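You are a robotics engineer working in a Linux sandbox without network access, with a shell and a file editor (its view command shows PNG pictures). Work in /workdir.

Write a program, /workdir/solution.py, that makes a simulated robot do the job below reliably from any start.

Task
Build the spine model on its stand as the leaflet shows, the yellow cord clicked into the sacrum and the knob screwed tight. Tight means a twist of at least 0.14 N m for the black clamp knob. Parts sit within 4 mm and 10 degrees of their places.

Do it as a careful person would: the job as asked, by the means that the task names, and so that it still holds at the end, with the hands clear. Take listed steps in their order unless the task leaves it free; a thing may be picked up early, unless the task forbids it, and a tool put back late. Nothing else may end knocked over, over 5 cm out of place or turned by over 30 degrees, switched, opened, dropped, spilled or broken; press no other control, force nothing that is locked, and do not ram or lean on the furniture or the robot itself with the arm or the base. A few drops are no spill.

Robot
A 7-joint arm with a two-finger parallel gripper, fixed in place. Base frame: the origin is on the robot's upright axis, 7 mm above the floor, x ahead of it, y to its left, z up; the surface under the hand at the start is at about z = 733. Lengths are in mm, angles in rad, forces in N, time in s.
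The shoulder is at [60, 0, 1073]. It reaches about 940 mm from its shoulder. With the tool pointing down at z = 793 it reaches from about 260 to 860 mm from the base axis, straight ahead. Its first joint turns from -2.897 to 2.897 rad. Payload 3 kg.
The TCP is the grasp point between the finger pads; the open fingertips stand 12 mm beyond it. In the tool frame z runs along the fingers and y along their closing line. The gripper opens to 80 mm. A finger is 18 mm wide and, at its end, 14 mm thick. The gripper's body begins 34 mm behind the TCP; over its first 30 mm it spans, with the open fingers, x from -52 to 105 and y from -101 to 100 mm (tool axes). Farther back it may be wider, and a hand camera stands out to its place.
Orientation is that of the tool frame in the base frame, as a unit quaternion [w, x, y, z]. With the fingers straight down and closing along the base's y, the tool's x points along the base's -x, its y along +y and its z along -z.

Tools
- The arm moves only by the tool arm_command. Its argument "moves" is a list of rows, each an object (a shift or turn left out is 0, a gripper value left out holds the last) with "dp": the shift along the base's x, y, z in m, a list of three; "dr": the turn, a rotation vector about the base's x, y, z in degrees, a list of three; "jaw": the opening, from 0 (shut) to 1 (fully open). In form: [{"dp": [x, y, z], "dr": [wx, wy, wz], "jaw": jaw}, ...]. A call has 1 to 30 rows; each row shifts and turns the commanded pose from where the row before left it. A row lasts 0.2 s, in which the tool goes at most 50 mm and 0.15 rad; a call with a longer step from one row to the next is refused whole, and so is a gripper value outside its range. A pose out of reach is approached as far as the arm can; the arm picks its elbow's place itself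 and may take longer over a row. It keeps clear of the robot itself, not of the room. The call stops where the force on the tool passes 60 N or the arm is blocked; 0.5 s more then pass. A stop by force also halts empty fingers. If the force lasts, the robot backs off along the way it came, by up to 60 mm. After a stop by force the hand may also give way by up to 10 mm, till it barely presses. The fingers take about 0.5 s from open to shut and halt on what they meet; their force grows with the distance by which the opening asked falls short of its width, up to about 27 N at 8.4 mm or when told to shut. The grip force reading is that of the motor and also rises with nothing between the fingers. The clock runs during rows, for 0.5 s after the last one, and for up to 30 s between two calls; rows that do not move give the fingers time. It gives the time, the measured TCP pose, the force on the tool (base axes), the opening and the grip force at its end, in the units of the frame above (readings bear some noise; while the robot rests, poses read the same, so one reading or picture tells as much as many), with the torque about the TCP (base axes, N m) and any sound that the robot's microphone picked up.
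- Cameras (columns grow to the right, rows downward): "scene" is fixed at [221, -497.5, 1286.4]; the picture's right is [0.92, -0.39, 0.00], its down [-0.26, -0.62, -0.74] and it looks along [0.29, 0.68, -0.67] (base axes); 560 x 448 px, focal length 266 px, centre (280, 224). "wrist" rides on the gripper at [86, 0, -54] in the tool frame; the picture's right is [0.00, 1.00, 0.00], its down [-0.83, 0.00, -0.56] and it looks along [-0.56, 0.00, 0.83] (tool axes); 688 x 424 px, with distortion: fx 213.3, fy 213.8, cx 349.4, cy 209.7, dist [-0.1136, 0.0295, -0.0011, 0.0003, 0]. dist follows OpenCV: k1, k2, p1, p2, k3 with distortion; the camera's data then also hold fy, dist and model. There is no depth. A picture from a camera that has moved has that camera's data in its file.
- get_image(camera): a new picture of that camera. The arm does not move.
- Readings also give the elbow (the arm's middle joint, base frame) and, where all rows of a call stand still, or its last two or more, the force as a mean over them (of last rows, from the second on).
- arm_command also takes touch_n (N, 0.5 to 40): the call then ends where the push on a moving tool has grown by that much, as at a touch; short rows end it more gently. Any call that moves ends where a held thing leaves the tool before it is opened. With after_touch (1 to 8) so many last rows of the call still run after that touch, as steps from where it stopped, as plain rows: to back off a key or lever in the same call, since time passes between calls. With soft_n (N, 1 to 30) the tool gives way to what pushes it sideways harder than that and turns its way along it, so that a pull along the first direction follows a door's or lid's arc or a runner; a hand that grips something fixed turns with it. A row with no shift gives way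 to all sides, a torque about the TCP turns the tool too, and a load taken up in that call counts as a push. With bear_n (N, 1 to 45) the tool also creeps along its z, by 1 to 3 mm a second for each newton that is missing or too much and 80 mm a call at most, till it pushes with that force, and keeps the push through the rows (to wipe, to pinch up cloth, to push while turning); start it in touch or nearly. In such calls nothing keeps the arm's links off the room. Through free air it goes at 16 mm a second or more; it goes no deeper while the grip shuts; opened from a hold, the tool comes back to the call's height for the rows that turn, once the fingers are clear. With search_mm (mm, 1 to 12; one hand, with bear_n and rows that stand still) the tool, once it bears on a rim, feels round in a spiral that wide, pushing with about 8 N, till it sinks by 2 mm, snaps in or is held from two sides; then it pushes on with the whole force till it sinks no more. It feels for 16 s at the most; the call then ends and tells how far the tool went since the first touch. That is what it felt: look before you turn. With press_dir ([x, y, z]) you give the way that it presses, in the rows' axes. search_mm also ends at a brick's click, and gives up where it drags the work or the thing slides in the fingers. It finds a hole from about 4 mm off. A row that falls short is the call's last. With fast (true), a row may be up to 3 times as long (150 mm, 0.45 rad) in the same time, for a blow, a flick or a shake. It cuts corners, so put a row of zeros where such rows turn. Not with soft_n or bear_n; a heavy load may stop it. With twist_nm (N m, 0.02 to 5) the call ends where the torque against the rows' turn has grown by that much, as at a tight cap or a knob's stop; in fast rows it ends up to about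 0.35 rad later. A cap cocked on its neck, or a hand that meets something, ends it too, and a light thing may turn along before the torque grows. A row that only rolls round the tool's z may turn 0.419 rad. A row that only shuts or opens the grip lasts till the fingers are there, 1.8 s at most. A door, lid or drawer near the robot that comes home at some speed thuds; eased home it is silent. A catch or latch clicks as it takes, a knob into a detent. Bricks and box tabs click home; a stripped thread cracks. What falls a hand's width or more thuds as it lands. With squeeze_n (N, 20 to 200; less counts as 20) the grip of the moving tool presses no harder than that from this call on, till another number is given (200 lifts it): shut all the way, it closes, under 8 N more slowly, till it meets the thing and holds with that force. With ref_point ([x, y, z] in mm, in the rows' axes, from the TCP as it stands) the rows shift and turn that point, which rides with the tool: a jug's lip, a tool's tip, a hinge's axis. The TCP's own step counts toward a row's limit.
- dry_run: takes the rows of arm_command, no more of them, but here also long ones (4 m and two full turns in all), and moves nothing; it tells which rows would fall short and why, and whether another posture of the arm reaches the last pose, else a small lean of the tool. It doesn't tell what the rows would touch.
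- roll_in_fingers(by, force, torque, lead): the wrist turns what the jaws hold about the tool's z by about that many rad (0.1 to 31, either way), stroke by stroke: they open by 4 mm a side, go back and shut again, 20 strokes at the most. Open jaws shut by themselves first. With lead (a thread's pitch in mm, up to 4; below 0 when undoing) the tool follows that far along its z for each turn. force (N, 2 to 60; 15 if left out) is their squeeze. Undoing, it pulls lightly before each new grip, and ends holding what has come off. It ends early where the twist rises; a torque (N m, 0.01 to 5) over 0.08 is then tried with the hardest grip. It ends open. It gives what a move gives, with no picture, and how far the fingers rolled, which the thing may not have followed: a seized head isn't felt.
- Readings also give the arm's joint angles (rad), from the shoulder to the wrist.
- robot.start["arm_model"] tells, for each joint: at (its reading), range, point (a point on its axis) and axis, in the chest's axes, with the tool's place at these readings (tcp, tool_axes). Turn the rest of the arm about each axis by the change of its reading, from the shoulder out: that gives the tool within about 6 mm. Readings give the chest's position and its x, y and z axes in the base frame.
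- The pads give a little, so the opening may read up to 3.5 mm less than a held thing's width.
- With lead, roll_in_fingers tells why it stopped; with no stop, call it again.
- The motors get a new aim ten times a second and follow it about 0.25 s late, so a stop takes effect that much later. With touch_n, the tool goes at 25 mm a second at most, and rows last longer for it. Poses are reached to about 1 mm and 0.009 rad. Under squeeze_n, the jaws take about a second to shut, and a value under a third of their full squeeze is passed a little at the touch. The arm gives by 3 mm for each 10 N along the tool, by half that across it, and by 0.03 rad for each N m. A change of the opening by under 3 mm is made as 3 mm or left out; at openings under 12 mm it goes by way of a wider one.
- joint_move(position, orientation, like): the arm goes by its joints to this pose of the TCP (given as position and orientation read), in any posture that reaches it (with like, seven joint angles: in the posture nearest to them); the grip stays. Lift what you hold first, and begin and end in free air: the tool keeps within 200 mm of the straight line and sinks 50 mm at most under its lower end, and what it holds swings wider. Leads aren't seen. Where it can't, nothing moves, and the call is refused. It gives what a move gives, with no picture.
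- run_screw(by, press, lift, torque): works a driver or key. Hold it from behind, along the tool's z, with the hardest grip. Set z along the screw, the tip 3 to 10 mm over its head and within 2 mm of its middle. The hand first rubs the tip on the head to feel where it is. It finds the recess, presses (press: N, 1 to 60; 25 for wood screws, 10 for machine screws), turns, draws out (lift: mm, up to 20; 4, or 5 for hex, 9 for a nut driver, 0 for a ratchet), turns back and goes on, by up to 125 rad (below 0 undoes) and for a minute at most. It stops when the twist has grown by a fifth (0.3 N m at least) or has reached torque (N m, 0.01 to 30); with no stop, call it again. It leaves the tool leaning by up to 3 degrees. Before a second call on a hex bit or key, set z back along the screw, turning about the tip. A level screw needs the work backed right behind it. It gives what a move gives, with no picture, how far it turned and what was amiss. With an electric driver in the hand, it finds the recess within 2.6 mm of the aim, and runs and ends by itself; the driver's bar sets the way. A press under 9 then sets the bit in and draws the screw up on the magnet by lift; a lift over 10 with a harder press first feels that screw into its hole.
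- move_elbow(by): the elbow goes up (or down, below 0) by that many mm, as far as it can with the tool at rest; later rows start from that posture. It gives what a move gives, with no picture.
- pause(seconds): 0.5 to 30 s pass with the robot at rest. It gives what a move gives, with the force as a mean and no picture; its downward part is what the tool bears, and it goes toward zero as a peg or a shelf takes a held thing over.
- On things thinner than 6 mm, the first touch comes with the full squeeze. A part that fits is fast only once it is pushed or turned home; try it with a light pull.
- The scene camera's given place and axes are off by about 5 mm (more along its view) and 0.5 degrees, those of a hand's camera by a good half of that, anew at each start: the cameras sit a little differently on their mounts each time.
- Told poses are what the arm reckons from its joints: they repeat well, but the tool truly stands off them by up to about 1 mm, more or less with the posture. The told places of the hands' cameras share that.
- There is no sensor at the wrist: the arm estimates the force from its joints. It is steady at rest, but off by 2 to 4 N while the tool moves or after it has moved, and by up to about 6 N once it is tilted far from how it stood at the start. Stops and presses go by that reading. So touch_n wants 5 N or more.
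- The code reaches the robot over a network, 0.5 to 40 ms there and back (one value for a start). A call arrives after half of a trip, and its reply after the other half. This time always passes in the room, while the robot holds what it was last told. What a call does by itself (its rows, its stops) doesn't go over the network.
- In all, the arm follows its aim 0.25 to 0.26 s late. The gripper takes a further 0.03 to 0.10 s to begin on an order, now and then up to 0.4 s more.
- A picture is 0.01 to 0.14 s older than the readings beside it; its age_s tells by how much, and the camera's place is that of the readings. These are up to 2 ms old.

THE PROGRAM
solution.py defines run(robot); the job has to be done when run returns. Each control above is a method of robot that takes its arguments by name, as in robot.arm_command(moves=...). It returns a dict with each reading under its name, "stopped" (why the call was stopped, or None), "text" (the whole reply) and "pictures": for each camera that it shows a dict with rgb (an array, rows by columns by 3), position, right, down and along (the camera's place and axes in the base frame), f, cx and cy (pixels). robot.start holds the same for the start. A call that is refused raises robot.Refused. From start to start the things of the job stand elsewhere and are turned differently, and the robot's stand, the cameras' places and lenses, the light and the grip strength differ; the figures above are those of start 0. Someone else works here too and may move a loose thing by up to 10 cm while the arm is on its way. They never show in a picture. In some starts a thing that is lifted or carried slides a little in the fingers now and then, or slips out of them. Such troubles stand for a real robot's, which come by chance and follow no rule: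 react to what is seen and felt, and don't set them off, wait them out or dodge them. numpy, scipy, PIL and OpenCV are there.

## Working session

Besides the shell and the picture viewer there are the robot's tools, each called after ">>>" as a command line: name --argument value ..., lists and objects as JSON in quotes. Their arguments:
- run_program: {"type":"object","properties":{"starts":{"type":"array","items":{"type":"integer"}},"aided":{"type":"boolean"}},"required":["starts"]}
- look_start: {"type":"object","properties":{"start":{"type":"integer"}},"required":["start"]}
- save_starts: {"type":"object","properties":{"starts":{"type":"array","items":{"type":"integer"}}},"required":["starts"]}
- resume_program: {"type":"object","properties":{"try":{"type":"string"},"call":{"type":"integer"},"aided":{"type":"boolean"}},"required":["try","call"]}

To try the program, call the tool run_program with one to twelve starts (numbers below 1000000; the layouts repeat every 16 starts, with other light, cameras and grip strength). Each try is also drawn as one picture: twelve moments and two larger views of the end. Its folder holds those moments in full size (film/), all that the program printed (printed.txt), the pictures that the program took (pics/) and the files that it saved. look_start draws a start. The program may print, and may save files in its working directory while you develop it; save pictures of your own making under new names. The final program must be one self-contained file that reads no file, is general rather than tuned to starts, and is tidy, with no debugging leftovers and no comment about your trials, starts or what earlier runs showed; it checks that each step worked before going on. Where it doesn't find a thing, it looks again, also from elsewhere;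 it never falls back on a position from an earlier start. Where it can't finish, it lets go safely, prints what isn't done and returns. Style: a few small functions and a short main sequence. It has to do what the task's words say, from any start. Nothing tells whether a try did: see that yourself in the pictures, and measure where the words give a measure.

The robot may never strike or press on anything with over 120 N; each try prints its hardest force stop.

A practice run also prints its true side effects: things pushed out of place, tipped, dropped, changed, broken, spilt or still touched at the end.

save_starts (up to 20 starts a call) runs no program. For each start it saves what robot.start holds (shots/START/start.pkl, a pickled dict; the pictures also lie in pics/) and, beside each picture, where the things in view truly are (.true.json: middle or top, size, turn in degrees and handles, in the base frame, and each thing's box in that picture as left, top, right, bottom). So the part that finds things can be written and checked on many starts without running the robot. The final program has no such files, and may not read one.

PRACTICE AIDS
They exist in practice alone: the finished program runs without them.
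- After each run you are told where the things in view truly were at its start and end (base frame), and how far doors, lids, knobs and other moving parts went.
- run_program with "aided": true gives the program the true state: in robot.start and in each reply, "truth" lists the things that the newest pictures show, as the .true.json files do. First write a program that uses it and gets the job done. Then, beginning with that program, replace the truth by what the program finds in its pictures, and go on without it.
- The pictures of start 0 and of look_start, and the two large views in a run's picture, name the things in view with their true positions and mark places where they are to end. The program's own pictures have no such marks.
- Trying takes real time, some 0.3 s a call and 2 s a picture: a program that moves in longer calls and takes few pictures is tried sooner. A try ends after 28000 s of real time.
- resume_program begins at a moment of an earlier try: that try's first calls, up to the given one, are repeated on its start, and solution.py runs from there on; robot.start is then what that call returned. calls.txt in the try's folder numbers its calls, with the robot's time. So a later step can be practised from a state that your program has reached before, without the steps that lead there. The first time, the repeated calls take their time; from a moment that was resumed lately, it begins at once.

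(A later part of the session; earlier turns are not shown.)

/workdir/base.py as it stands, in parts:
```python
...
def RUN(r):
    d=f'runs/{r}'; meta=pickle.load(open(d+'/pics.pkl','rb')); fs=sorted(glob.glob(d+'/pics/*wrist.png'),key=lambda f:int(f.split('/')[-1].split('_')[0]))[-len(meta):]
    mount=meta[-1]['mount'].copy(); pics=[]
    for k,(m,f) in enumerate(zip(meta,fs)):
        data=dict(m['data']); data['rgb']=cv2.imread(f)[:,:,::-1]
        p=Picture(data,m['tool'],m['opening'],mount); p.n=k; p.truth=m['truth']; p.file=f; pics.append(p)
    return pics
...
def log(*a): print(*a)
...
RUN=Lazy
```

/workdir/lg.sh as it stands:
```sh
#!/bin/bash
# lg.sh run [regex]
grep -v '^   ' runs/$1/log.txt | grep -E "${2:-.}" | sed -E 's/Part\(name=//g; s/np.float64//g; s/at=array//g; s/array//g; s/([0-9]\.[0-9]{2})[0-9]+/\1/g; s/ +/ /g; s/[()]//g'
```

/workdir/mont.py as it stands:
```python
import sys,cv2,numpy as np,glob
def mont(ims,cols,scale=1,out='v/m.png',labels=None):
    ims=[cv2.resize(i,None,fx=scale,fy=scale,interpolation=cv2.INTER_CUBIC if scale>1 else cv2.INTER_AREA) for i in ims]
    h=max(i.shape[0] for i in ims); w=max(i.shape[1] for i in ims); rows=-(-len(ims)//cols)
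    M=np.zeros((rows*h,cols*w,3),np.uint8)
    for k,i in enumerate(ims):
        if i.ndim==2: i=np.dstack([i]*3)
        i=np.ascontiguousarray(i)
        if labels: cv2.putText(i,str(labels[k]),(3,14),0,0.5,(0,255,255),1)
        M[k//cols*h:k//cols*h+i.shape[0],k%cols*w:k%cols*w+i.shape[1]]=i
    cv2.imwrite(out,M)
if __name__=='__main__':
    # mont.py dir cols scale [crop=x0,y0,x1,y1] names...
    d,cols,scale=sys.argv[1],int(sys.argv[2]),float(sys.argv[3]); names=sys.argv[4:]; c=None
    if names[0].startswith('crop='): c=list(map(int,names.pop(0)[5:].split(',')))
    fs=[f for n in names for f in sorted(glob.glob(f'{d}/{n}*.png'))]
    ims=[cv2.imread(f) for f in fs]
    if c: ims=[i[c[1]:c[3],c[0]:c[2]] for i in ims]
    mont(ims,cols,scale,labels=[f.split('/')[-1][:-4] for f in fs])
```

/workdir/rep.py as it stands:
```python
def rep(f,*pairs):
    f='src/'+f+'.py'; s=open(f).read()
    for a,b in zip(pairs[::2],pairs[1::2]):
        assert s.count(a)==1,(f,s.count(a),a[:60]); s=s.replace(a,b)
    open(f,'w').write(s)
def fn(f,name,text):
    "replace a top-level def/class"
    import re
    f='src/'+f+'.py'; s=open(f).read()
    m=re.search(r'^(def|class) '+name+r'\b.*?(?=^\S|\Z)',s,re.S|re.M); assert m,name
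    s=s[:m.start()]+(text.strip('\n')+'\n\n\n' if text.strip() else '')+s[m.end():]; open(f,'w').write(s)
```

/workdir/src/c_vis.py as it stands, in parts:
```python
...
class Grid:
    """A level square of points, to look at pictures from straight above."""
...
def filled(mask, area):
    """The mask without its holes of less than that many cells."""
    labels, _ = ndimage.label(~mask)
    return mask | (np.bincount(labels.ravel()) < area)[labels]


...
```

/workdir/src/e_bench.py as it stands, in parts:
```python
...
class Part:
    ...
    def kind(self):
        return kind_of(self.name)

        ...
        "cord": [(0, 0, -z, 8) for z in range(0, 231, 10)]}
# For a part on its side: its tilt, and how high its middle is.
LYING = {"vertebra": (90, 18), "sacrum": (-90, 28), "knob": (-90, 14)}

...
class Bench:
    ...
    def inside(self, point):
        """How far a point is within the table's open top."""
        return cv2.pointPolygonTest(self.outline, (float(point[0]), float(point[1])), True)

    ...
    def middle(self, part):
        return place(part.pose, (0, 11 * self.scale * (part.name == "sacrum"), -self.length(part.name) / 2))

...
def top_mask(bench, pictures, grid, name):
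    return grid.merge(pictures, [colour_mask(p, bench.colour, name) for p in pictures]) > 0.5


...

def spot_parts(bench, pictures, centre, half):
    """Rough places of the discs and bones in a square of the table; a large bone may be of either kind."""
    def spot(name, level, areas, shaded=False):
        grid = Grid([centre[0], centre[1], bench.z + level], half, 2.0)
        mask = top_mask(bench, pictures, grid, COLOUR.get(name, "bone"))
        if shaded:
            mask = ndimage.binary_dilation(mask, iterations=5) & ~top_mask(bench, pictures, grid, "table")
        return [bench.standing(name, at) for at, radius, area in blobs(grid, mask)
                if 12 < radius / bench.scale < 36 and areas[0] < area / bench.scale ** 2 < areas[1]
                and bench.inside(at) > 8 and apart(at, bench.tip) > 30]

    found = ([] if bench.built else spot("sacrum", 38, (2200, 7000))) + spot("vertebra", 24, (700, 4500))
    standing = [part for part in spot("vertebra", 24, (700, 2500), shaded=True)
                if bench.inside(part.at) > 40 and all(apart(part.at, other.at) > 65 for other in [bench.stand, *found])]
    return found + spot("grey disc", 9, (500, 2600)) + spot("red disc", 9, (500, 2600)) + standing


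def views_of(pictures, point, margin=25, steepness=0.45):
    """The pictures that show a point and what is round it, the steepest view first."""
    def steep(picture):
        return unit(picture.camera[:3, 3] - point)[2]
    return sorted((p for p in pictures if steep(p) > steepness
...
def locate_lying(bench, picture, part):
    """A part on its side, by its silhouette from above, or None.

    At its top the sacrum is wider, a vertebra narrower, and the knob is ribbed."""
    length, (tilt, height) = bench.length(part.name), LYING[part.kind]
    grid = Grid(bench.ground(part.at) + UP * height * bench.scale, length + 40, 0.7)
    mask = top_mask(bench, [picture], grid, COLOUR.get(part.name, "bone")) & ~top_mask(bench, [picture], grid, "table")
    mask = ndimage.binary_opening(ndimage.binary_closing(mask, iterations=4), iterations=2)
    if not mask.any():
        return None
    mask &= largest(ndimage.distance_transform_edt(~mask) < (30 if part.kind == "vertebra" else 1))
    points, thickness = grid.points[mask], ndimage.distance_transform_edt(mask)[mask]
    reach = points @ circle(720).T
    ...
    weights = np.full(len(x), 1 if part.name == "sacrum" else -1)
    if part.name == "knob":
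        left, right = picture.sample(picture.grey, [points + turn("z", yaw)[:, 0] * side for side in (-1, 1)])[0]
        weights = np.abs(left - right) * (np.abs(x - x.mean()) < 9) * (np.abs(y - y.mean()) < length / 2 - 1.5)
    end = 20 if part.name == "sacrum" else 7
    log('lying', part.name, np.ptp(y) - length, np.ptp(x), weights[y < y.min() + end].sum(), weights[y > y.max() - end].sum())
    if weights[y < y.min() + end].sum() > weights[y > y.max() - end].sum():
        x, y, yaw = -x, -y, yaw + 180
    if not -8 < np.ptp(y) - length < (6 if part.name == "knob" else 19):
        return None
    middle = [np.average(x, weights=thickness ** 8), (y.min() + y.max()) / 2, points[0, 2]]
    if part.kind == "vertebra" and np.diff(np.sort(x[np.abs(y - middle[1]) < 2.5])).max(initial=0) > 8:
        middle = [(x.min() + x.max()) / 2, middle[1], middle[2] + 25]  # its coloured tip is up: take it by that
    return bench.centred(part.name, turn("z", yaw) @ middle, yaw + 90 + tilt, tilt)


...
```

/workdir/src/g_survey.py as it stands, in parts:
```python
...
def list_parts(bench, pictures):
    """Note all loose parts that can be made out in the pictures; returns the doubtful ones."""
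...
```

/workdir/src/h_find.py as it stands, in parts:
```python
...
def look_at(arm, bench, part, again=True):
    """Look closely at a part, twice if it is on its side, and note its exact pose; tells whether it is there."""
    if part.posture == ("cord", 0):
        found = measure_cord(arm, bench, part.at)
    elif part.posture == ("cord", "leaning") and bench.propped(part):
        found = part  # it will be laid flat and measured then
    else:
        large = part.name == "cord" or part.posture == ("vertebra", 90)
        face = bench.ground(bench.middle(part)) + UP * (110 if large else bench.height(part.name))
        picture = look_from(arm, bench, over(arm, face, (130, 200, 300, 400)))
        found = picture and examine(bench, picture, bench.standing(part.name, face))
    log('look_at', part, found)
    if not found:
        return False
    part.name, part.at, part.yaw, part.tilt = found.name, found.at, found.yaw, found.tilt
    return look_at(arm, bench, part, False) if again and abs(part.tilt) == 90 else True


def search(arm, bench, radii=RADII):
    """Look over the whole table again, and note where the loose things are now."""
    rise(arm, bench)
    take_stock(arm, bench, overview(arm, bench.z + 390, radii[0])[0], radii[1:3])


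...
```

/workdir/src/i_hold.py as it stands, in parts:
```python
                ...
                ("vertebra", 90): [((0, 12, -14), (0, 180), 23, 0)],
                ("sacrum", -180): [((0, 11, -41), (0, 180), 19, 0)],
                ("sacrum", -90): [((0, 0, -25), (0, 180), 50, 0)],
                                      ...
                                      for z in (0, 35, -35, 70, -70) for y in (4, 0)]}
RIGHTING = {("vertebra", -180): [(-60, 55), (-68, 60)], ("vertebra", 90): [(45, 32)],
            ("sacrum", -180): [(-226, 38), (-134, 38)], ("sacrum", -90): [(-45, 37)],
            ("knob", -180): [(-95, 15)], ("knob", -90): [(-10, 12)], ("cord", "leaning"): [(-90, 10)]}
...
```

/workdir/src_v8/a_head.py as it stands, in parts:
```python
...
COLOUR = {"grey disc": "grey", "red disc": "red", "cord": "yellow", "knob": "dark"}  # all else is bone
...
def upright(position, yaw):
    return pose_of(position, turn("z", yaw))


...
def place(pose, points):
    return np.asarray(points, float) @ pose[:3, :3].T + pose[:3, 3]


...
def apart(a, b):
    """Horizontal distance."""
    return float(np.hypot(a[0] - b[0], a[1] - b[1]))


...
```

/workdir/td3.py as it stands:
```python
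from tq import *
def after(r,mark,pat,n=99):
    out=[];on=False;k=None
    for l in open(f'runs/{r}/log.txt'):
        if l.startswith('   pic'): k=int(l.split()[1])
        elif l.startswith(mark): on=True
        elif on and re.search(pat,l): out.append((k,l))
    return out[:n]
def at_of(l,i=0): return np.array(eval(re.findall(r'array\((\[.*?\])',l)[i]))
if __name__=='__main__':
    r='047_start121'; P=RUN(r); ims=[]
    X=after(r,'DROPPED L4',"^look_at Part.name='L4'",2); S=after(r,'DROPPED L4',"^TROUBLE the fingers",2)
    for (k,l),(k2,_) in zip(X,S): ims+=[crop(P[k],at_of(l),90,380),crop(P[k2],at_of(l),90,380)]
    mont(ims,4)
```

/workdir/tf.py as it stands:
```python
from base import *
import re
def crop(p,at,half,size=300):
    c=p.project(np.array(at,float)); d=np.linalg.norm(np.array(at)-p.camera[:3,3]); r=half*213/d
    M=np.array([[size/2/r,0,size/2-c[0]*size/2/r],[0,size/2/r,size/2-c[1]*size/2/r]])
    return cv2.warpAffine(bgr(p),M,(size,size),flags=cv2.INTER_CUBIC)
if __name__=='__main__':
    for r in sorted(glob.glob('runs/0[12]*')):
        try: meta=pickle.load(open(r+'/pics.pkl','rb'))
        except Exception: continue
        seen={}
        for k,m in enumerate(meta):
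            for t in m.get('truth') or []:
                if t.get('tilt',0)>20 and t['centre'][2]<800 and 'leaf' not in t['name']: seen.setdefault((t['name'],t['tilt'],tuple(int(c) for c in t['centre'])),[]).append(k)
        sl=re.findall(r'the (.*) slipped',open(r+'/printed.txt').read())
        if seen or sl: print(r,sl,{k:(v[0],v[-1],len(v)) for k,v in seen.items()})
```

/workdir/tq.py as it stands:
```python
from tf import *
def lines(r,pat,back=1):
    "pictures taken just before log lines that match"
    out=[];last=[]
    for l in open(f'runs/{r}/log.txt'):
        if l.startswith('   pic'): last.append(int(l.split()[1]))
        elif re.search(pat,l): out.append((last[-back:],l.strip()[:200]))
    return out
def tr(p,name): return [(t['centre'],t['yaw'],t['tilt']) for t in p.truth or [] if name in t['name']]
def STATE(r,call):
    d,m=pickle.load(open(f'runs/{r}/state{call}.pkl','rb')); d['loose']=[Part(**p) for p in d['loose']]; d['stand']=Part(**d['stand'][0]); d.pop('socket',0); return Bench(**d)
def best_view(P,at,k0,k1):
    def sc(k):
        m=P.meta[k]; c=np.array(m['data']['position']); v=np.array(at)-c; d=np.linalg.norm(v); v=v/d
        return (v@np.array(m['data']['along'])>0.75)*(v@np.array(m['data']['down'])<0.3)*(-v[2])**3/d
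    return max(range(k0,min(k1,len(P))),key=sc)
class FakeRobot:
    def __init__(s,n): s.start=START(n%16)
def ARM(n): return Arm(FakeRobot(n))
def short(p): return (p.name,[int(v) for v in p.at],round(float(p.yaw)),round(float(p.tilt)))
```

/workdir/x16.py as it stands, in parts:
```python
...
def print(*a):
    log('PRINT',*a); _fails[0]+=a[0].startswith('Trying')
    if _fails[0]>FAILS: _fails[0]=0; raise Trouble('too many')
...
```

View /workdir/v/m.png

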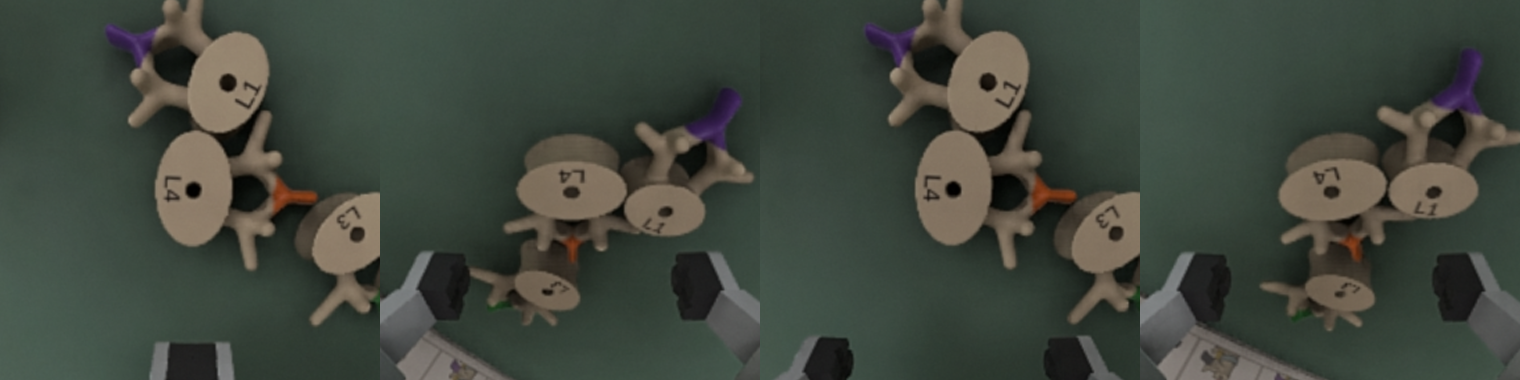

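```bash
cd /workdir && cat > e7.py <<'E'
from rep import *
fn('c_vis','blobs','''
def blobs(grid, mask, least=9.0):
    """Middle, inner radius and area of each patch that is thicker than a bone's spurs, also where two touch."""
    depth = ndimage.distance_transform_edt(filled(mask, 170 / grid.step ** 2)) * grid.step
    peaks = depth > np.maximum(ndimage.maximum_filter(depth, int(56 / grid.step)) - 2.5, least)
    cores, count = ndimage.label(ndimage.binary_dilation(peaks, iterations=int(6 / grid.step)))
    owners = cores[tuple(ndimage.distance_transform_edt(cores == 0, return_indices=True)[1])]
    thick = ndimage.distance_transform_edt(depth < least) * grid.step < least
    points, labels, depths = grid.points[peaks], cores[peaks], depth[peaks]
    for label, cells in enumerate(np.bincount(owners[thick])[1:], 1):
        yield points[labels == label].mean(0), depths[labels == label].max(), cells * grid.step ** 2
''')
rep('c_vis','cores, count = ndimage.label(ndimage.binary_dilation(peaks','cores, _ = ndimage.label(ndimage.binary_dilation(peaks')
fn('e_bench','spot_parts','''
def spot_parts(bench, pictures, centre, half):
    """Rough places of the discs and bones in a square of the table; a large bone may be of either kind."""
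    def spot(name, level, areas, least=12, shaded=False):
        grid = Grid([centre[0], centre[1], bench.z + level], half, 2.0)
        mask = top_mask(bench, pictures, grid, COLOUR.get(name, "bone"))
        if shaded:
            mask = ndimage.binary_dilation(mask, iterations=5) & ~top_mask(bench, pictures, grid, "table")
        return [bench.standing(name, at) for at, radius, area in blobs(grid, mask, min(least, 9))
                if least < radius / bench.scale < 36 and areas[0] < area / bench.scale ** 2 < areas[1]
                and bench.inside(at) > 8 and apart(at, bench.tip) > 30]

    def away_from(others, distance, parts):
        return [part for part in parts
                if bench.inside(part.at) > 40 and all(apart(part.at, other.at) > distance for other in others)]

    bones = ([] if bench.built else spot("sacrum", 38, (2200, 7000))) + spot("vertebra", 24, (700, 4500))
    flat, on_edge = (spot("grey disc", *look) + spot("red disc", *look) for look in ((9, (500, 2600)), (18, (220, 900), 3)))
    standing = spot("vertebra", 24, (700, 2500), shaded=True)
    return bones + flat + away_from([bench.stand, *bones], 65, standing) + away_from(bones, 58, on_edge)
''')
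rep('e_bench','''# For a part on its side: its tilt, and how high its middle is.
LYING = {"vertebra": (90, 18), "sacrum": (-90, 28), "knob": (-90, 14)}''','''# For a part on its side: its tilt, how high its middle is, and how much longer than it is it may look.
LYING = {"vertebra": (90, 18, 19), "sacrum": (-90, 28, 19), "knob": (-90, 14, 6), "disc": (90, 16, 10)}''',
'length, (tilt, height) = bench','length, (tilt, height, excess) = bench',
'< (6 if part.name == "knob" else 19):','< excess:')
rep('i_hold','''                ("sacrum", -180): [((0, 11, -41)''','''                ("disc", 90): [((0, 0, -5), (90, -90), 2, 0)],
                ("sacrum", -180): [((0, 11, -41)''',
'''("vertebra", 90): [(45, 32)],
''','''("vertebra", 90): [(45, 32)], ("disc", 90): [(30, 14), (150, 14)],
''')
E
python3 e7.py; cat > td4.py <<'E'
from tq import *
import base; base.log=lambda *a:None
from multiprocessing import Pool
OLD={}; exec(''.join(open(f).read() for f in sorted(glob.glob('src_v8/*.py'))),OLD); OLD['log']=lambda *a:None
def cases(r):
    call=None;ks=[];seen=set()
    for l in open(f'runs/{r}/log.txt'):
        if l.startswith('STEP'): call=int(l.split()[-1]); step=l.split()[1]
        if l.startswith('   pic'): ks.append(int(l.split()[1]))
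        elif l.startswith('parts'):
            key=call and step
            if key not in seen: seen.add(key); yield call,ks
            ks=[]
        elif not l.startswith(('   >','line','REFUSED')): ks=[]
def one(r):
    out=[]; P=RUN(r); st=sorted(int(f.split('state')[-1][:-4]) for f in glob.glob(f'runs/{r}/state*.pkl')); M=P.mount
    if not st: return out
    for call,ks in cases(r):
        P.mount=M if call else np.eye(4); pics=[P[k] for k in ks]; res=[]
        T={tuple(np.round(np.array(t['centre'])/15)):t for p in pics for t in p.truth or [] if not re.search('stand|leaflet|cord',t['name']) and 700<t['centre'][2]<800}
        for f in (OLD['list_parts'],list_parts):
            b=STATE(r,call or st[0])
            if not call: S=[t for p in pics for t in p.truth if 'stand' in t['name']][0]; b.stand.at[:2]=b.tip[:2]=place(upright(np.array(S['centre']),S['yaw']),[0,-10,0])[:2]
            d=f(b,pics); TT=[t for t in T.values() if apart(t['centre'],b.tip)>25]
            miss=[(t['name'][:8],t['tilt']) for t in TT if all(apart(t['centre'],q.at)>32 for q in b.loose+d)]
            dd=[(q.name[:4],*[(t['name'][:8],t['tilt'],int(apart(t['centre'],q.at))) for t in [min(TT,key=lambda t:apart(t['centre'],q.at))]][0]) for q in d]
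            res.append((len(b.loose),miss,dd))
        out.append((r,call,res))
    return out
if __name__=='__main__':
    N=0
    with Pool(2) as pool:
        for out in pool.imap(one,[r[5:] for g in sys.argv[1:] for r in sorted(glob.glob('runs/'+g+'*'))]):
            for r,call,(o,n) in out:
                N+=1
                if o[:2]!=n[:2] or len(o[2])!=len(n[2]) or n[1]: print(r,call,o[0],o[1],len(o[2]),'->',*n,flush=True)
    print(N)
E
time python3 td4.py 047 | sed "s/'//g" | cut -c1-230
```

```text
multiprocessing.pool.RemoteTraceback: 
"""
Traceback (most recent call last):
  File "/workdir/td4.py", line 23, in one
    if not call: S=[t for p in pics for t in p.truth if 'stand' in t['name']][0]; b.stand.at[:2]=b.tip[:2]=place(upright(np.array(S['centre']),S['yaw']),[0,-10,0])[:2]
                   ~~~~~~~~~~~~~~~~~~~~~~~~~~~~~~~~~~~~~~~~~~~~~~~~~~~~~~~~~~^^^
IndexError: list index out of range
"""

The above exception was the direct cause of the following exception:

Traceback (most recent call last):
  File "/workdir/td4.py", line 33, in <module>
    for out in pool.imap(one,[r[5:] for g in sys.argv[1:] for r in sorted(glob.glob('runs/'+g+'*'))]):
               ~~~~~~~~~^^^^^^^^^^^^^^^^^^^^^^^^^^^^^^^^^^^^^^^^^^^^^^^^^^^^^^^^^^^^^^^^^^^^^^^^^^^^^
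IndexError: list index out of range

real	0m0.437s
user	0m0.533s
sys	0m0.046s
```

```bash
cd /workdir && sed -i "s/elif not l.startswith(('   >','line','REFUSED')): ks=\[\]/elif call and not l.startswith(('   >','line','REFUSED')): ks=[]/; s/if not call: S=\[t for p in pics for t in p.truth if 'stand' in t\['name'\]\]\[0\]/if not call: S=[t for m in P.meta for t in m['truth'] or [] if 'stand' in t['name']][0]/" td4.py && time python3 td4.py 047 2>&1 | sed "s/'//g" | cut -c1-230
```

```text
multiprocessing.pool.RemoteTraceback: 
"""
Traceback (most recent call last):
  File "/workdir/td4.py", line 24, in one
    d=f(b,pics); TT=[t for t in T.values() if apart(t[centre],b.tip)>25]
  File "<string>", line 1216, in list_parts
  File "<string>", line 744, in spot_parts
  File "<string>", line 736, in spot
  File "<string>", line 340, in blobs
IndexError: boolean index did not match indexed array along axis 0; size of axis is 951 but size of corresponding boolean axis is 1
"""

The above exception was the direct cause of the following exception:

Traceback (most recent call last):
  File "/workdir/td4.py", line 33, in <module>
    for out in pool.imap(one,[r[5:] for g in sys.argv[1:] for r in sorted(glob.glob(runs/+g+*))]):
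               ~~~~~~~~~^^^^^^^^^^^^^^^^^^^^^^^^^^^^^^^^^^^^^^^^^^^^^^^^^^^^^^^^^^^^^^^^^^^^^^^^^^^^^
IndexError: boolean index did not match indexed array along axis 0; size of axis is 951 but size of corresponding boolean axis is 1
real	0m15.621s
user	0m27.290s
sys	0m2.857s
```

```bash
cd /workdir && sed -i "s/('   >','line','REFUSED')/('   >','line','REFUSED','knob')/" td4.py && time python3 td4.py 047 2>&1 | sed "s/'//g" | cut -c1-230
```

```text
047_start115 580 10 [] 0 -> 10 [] [(vert, black ti, 0, 121)]
047_start116 None 15 [] 0 -> 14 [(green ti, 0)] [(sacr, grey spi, 0, 85)]
047_start116 155 13 [] 0 -> 13 [] [(vert, grey spi, 0, 113)]
047_start116 244 11 [] 1 -> 11 [] [(vert, grey spi, 0, 87), (vert, red spin, 0, 252), (vert, green ti, 0, 146)]
047_start116 500 9 [(orange t, 90)] 0 -> 9 [(orange t, 90)] [(vert, green ti, 0, 147)]
047_start118 182 13 [] 0 -> 12 [(purple t, 0)] []
047_start118 298 11 [(grey spi, 0)] 0 -> 10 [(grey spi, 0), (blue tip, 0)] []
047_start118 527 10 [(red spin, 90)] 0 -> 10 [(red spin, 90)] []
multiprocessing.pool.RemoteTraceback: 
"""
Traceback (most recent call last):
  File "/workdir/td4.py", line 26, in one
    dd=[(q.name[:4],*[(t[name][:8],t[tilt],int(apart(t[centre],q.at))) for t in [min(TT,key=lambda t:apart(t[centre],q.at))]][0]) for q in d]
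                                                                                       ~~~^^^^^^^^^^^^^^^^^^^^^^^^^^^^^^^^^^^^^^^^^
ValueError: min() iterable argument is empty
"""

The above exception was the direct cause of the following exception:

Traceback (most recent call last):
  File "/workdir/td4.py", line 33, in <module>
    for out in pool.imap(one,[r[5:] for g in sys.argv[1:] for r in sorted(glob.glob(runs/+g+*))]):
               ~~~~~~~~~^^^^^^^^^^^^^^^^^^^^^^^^^^^^^^^^^^^^^^^^^^^^^^^^^^^^^^^^^^^^^^^^^^^^^^^^^^^^^
ValueError: min() iterable argument is empty
real	2m26.479s
user	4m26.280s
sys	0m21.678s
```

```bash
cd /workdir && cat > e8.py <<'E'
from rep import *
fn('c_vis','blobs','''
def blobs(grid, mask, least=9.0):
    """Middle, inner radius and area of each patch that is thicker than a bone's spurs; twice where two touch."""
    depth = ndimage.distance_transform_edt(filled(mask, 170 / grid.step ** 2)) * grid.step
    cores, _ = ndimage.label(depth >= least)
    distance, nearest = ndimage.distance_transform_edt(cores == 0, return_indices=True)
    labels = cores[tuple(nearest)] * (distance * grid.step < least)
    for cells in ndimage.value_indices(labels, ignore_value=0).values():
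        points, depths = grid.points[cells], depth[cells]
        for share in (0, 0.8):
            radius, spread = depths.max(), np.linalg.norm(points - points[depths.argmax()], axis=1)
            if radius > share * depth[cells].max():
                yield points[(depths > radius - 2.5) & (spread < 25)].mean(0), radius, len(points) * grid.step ** 2
            depths = depths * (spread > 35)
''')
E
python3 e8.py; sed -i "s/for t in \[min(TT,key=lambda t:apart(t\['centre'\],q.at))\]/for t in [min(TT+[dict(name='-',tilt=0,centre=q.at+[99,0,0])],key=lambda t:apart(t['centre'],q.at))]/" td4.py; time python3 td4.py 047 2>&1 | sed "s/'//g" | cut -c1-230
```

```text
047_start116 None 15 [] 0 -> 15 [] [(vert, red spin, 0, 97)]
047_start116 155 13 [] 0 -> 13 [] [(vert, -, 0, 99), (vert, grey spi, 0, 95)]
047_start116 389 11 [] 0 -> 11 [] [(vert, grey spi, 0, 89)]
047_start116 500 9 [(orange t, 90)] 0 -> 9 [(orange t, 90)] [(vert, grey spi, 0, 93)]
047_start118 None 15 [] 0 -> 15 [] [(vert, -, 0, 99)]
047_start118 182 13 [] 0 -> 13 [] [(vert, -, 0, 99)]
047_start118 298 11 [(grey spi, 0)] 0 -> 11 [(grey spi, 0)] [(vert, -, 0, 99)]
047_start118 527 10 [(red spin, 90)] 0 -> 10 [(red spin, 90)] [(vert, -, 0, 99)]
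047_start119 None 15 [] 1 -> 15 [] [(vert, -, 0, 99), (vert, -, 0, 99)]
047_start119 214 13 [] 1 -> 13 [] [(vert, -, 0, 99), (vert, -, 0, 99)]
047_start119 338 11 [] 1 -> 11 [] [(vert, -, 0, 99), (vert, -, 0, 99)]
047_start120 395 9 [(red spin, 90)] 3 -> 11 [] [(vert, -, 0, 98), (vert, -, 0, 99)]
047_start121 None 15 [] 2 -> 15 [] [(sacr, green ti, 0, 27), (sacr, red tipp, 0, 26), (vert, -, 0, 99)]
047_start121 179 13 [] 0 -> 13 [] [(vert, -, 0, 98)]
047_start121 291 11 [] 0 -> 12 [] [(vert, -, 0, 99)]
047_start121 431 10 [] 1 -> 10 [] [(red , -, 0, 99), (vert, -, 0, 99)]
047_start121 581 9 [] 0 -> 10 [] [(vert, -, 0, 99)]
047_start122 320 11 [] 2 -> 11 [] [(vert, -, 0, 99), (vert, -, 0, 99), (grey, grey spi, 0, 3)]
047_start123 158 12 [(grey spi, 90)] 0 -> 13 [] []
047_start123 304 11 [(grey spi, 90)] 1 -> 11 [] [(vert, -, 0, 99), (grey, grey spi, 90, 3)]
047_start123 424 10 [(grey spi, 90)] 0 -> 10 [] [(grey, grey spi, 90, 3)]
047_start124 229 12 [(grey spi, 90)] 0 -> 13 [] []
047_start124 388 11 [(grey spi, 90)] 0 -> 11 [] [(grey, grey spi, 90, 4)]
047_start124 560 10 [(grey spi, 90)] 0 -> 10 [] [(grey, grey spi, 90, 6)]
047_start124 703 9 [(grey spi, 90)] 0 -> 9 [] [(grey, grey spi, 90, 7)]
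55
real	6m26.585s
user	10m58.925s
sys	0m55.977s
```

```bash
cd /workdir && cat > td5.py <<'E'
from td4 import *
ims=[]
for r,c in eval(sys.argv[1]):
    P=RUN(r); ks=dict(cases(r))[c]; b=STATE(r,c); d=list_parts(b,[P[k] for k in ks]); print(r,b.tip,[short(q) for q in d],[(short(p),short(q)) for p,q in combinations(b.loose,2) if apart(p.at,q.at)<45])
    for q in d: ims.append(crop(P[best_view(P,q.at,ks[0],ks[-1]+1)],q.at,110,260))
mont(ims,6)
E
python3 td5.py "[('047_start116',389),('047_start118',182),('047_start119',214),('047_start120',395),('047_start121',291),('047_start121',431)]"
```

```text
047_start116 [ 671.15  159.1  1042.9 ] [('vertebra', [691, 94, 784], 0, 0)] []
047_start118 [ 648.1   187.51 1038.8 ] [('vertebra', [583, 159, 782], 0, 0)] []
047_start119 [ 634.25  -64.51 1066.8 ] [('vertebra', [630, 0, 793], 0, 0), ('vertebra', [588, -6, 793], 0, 0)] [(('grey disc', [676, -465, 759], 8, 0), ('knob', [697, -495, 767], 0, 0))]
047_start120 [ 630.89  -63.97 1030.9 ] [('vertebra', [242, 194, 768], 0, 0), ('vertebra', [604, -2, 784], 0, 0)] []
047_start121 [ 424.68  324.23 1034.2 ] [('vertebra', [454, 387, 777], 0, 0)] []
047_start121 [ 424.7   325.16 1034.2 ] [('red disc', [415, 272, 760], 0, 0), ('vertebra', [458, 382, 777], 0, 0)] []
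```

View /workdir/v/m.png

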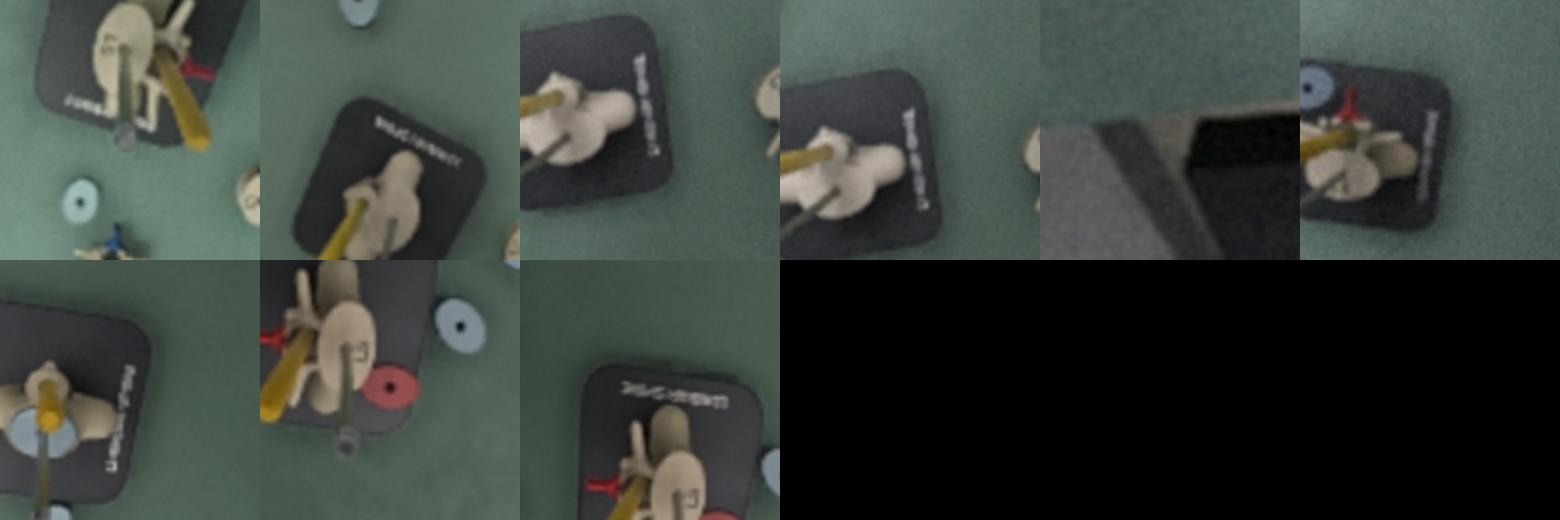

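```bash
cd /workdir && cat > e9.py <<'E'
from rep import *
rep('e_bench','''    standing = spot("vertebra", 24, (700, 2500), shaded=True)
    return bones + flat + away_from([bench.stand, *bones], 65, standing) + away_from(bones, 58, on_edge)''','''    standing = away_from([bench.stand], 85, spot("vertebra", 24, (700, 2500), shaded=True))
    return bones + flat + away_from(bones, 62, standing + on_edge)''')
rep('h_find','''found.at, found.yaw, found.tilt
''','''found.at, found.yaw, found.tilt
    bench.loose = [other for other in bench.loose if other is part or other.kind != part.kind
                   or apart(bench.middle(other), bench.middle(part)) > 26]  # else it was noted twice
''')
E
python3 e9.py; for x in "116 L4" "125 L5" "115 L4"; do set -- $x; echo == $1; ./lg.sh 047_start$1 '^(look_at|lying|grip|TROUBLE|down|DROPPED|DONE)' | sed -n "/DROPPED $2/,/DONE/p" | grep -v 'tilt=0.0 .* tilt=0.0$' | uniq | cut -c1-150 | tail -14; done
```

```text
== 116
look_at 'vertebra', [511.41, 230.96, 768.51], yaw=0.0, tilt=0.0 'vertebra', [514.55, 251.56, 785.31], yaw=524.0, tilt=90
lying vertebra 12.02 90.72 -464 -144
look_at 'vertebra', [514.55, 251.56, 785.31], yaw=524.0, tilt=90 'vertebra', [513.49, 249.4 , 785.31], yaw=528.0, tilt=90
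grip vertebra 15.3 23.54 [ 0.03 19.49 -14.33] 0
down 'vertebra', [504.14, 247.77, 785.31], yaw=528.0, tilt=90
lying vertebra 11.98 90.60 -521 -171
look_at 'vertebra', [504.14, 247.77, 785.31], yaw=528.0, tilt=90 'vertebra', [503.05, 252.18, 785.31], yaw=532.5, tilt=90
lying vertebra 13.42 89.52 -470 -130
look_at 'vertebra', [503.05, 252.18, 785.31], yaw=532.5, tilt=90 'vertebra', [503.47, 251.84, 785.31], yaw=535.5, tilt=90
grip vertebra 15.9 23.54 [ -0.27 20.19 -14.33] 0
down 'vertebra', [493.33, 249.47, 784.06], yaw=31.00, tilt=45
look_at 'vertebra', [493.33, 249.47, 784.06], yaw=31.00, tilt=45 'L4', [501.36, 234.18, 768.51], yaw=25.70, tilt=0.0
grip L4 50.4 51.80 [ 0. -0.35 -1.5 ] 0
DONE L4 1580.2
== 125
look_at 'T12', [516.66, 11.64, 765.46], yaw=88.01, tilt=0.0 'T12', [511.43, 22.53, 782.7 ], yaw=573.5, tilt=90
lying T12 7.73 87.81 -500 -218
look_at 'T12', [511.43, 22.53, 782.7 ], yaw=573.5, tilt=90 'T12', [510.97, 20.73, 782.7 ], yaw=576.5, tilt=90
grip T12 14.6 22.30 [ 0.41 19.1 -13.58] 0
down 'T12', [502.33, 17.77, 782.7 ], yaw=576.5, tilt=90
lying T12 7.89 88.15 -599 -246
look_at 'T12', [502.33, 17.77, 782.7 ], yaw=576.5, tilt=90 'T12', [501.31, 21.96, 782.7 ], yaw=578.0, tilt=90
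lying T12 6.97 87.49 -513 -255
look_at 'T12', [501.31, 21.96, 782.7 ], yaw=578.0, tilt=90 'T12', [501.65, 21.3 , 782.7 ], yaw=577.0, tilt=90
grip T12 14.6 22.30 [ 0.93 18.3 -13.58] 0
down 'T12', [509.68, 16.55, 780.19], yaw=181.0, tilt=45
look_at 'T12', [509.68, 16.55, 780.19], yaw=181.0, tilt=45 'L5', [510.47, 12.96, 765.46], yaw=174.04, tilt=0.0
grip L5 49.9 51.60 [ 0. -0.83 -1.16] 0
DONE L5 891.3
== 115
DROPPED L4 [-50. -5. 342.] [[-38, -146, 16], -37, 90]
TROUBLE the L4 slipped out of the fingers
lying T12 10.76 65.33 -556 -383
look_at 'T12', [649.5 , 149.92, 766. ], yaw=35.64, tilt=0.0 'T12', [645.86, 164.57, 757.89], yaw=585.0, tilt=90
lying T12 6.80 89.59 -578 -515
look_at 'T12', [645.86, 164.57, 757.89], yaw=585.0, tilt=90 'T12', [627.62, 145.15, 782.89], yaw=585.0, tilt=90
grip T12 0.0 23.31 [ -0.3 19.41 -14.19] 0
TROUBLE the fingers did not close on the T12
grip L4 49.6 51.29 [ 0. -0.25 -2. ] 0
DONE L4 1024.1
```

```bash
cd /workdir && for x in "116 L4" "125 L5"; do set -- $x; echo == $1; ./lg.sh 047_start$1 '^(look_at|lying|grip|TROUBLE|down|DROPPED|DONE|parts)' | sed -n "/DROPPED $2/,/fingers met/p" | sed -E "s/^parts \[[^]]*\]/parts/" | grep -vE 'tilt=0.0 .* tilt=0.0$|^parts \[\]' | cut -c1-150 | tail -14; done; cat > td6.py <<'E'
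from td3 import *
ims=[]
for r,m in (('047_start116','DROPPED L4'),('047_start125','DROPPED L5'),('047_start115','DROPPED L4')):
    P=RUN(r); X=after(r,m,'^(look_at|TROUBLE the fingers)'); i=[j for j,x in enumerate(X) if x[1].startswith('TR')][0]; k,l=X[i-1]; print(l[:300]); ims+=[crop(P[k],at_of(l),70,300),crop(P[X[i][0]],at_of(l),70,300)]
r='047_start116'; P=RUN(r); k=after(r,'DROPPED L4','^parts')[0][0]; at=[t['centre'] for t in P[k-3].truth if 'orange' in t['name']][0]
ims+=[crop(P[j],at,110,300) for j in range(k-9,k-3)]
mont(ims,6)
E
python3 td6.py
```

```text
== 116
parts ['vertebra', [612.25, 193.75, 784.89], yaw=0.0, tilt=0.0]
parts ['vertebra', [611.75, 191.33, 784.89], yaw=0.0, tilt=0.0]
TROUBLE the L4 was not found
parts ['vertebra', [611.64, 192.55, 784.89], yaw=0.0, tilt=0.0]
lying vertebra 17.46 91.69 -535 -260
look_at 'vertebra', [611.64, 192.55, 784.89], yaw=0.0, tilt=0.0 'vertebra', [619.35, 212.78, 785.31], yaw=539.0, tilt=90
lying vertebra 11.31 86.07 -455 -239
look_at 'vertebra', [619.35, 212.78, 785.31], yaw=539.0, tilt=90 'vertebra', [621.05, 209.86, 785.31], yaw=539.0, tilt=90
grip vertebra 25.8 23.54 [ 1.4 19.09 -14.33] -12
down 'vertebra', [501.61, 248.06, 768.93], yaw=539.0, tilt=90
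lying vertebra 10.45 88.95 -540 -200
look_at 'vertebra', [501.61, 248.06, 768.93], yaw=539.0, tilt=90 'vertebra', [505.93, 250.47, 785.31], yaw=535.5, tilt=90
look_at 'vertebra', [505.93, 250.47, 785.31], yaw=535.5, tilt=90 'L2', [516.66, 237.02, 741.88], yaw=185.97, tilt=-180
TROUBLE the fingers met something beside the L2
== 125
lying L2 10.20 92.97 -515 -242
look_at 'L2', [652.4 , -7.6 , 765.46], yaw=157.94, tilt=0.0 'L2', [657.13, 8.92, 782.7 ], yaw=558.5, tilt=90
look_at 'L2', [657.13, 8.92, 782.7 ], yaw=558.5, tilt=90 'L2', [672.48, 0.42, 765.46], yaw=28.64, tilt=0.0
parts ['vertebra', [647. , -13.5 , 765.46], yaw=0.0, tilt=0.0]
parts ['vertebra', [646.15, -13.23, 765.46], yaw=0.0, tilt=0.0]
parts ['vertebra', [646.33, -13.17, 765.46], yaw=0.0, tilt=0.0]
lying vertebra 11.74 92.52 -596 -200
look_at 'vertebra', [646.33, -13.17, 765.46], yaw=0.0, tilt=0.0 'vertebra', [659.54, 10.48, 782.7 ], yaw=558.5, tilt=90
lying vertebra 7.77 86.99 -482 -253
look_at 'vertebra', [659.54, 10.48, 782.7 ], yaw=558.5, tilt=90 'vertebra', [656.37, 7.21, 782.7 ], yaw=558.5, tilt=90
grip vertebra 14.9 22.30 [ -0.07 18.3 -13.58] 0
down 'vertebra', [505.83, 19.59, 782.7 ], yaw=558.5, tilt=90
look_at 'vertebra', [505.83, 19.59, 782.7 ], yaw=558.5, tilt=90 'L2', [514.45, 11.45, 740.24], yaw=190.00, tilt=-180
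TROUBLE the fingers met something beside the L2
look_at Part(name='vertebra', at=array([505.93, 250.47, 785.31]), yaw=np.float64(535.5), tilt=90) Part(name='L2', at=array([516.66, 237.02, 741.88]), yaw=np.float64(185.97532646465368), tilt=-180)

look_at Part(name='vertebra', at=array([505.83,  19.59, 782.7 ]), yaw=np.float64(558.5), tilt=90) Part(name='L2', at=array([514.45,  11.45, 740.24]), yaw=np.float64(190.00047206020605), tilt=-180)

look_at Part(name='T12', at=array([645.86, 164.57, 757.89]), yaw=np.float64(585.0), tilt=90) Part(name='T12', at=array([627.62, 145.15, 782.89]), yaw=np.float64(585.0), tilt=90)
```

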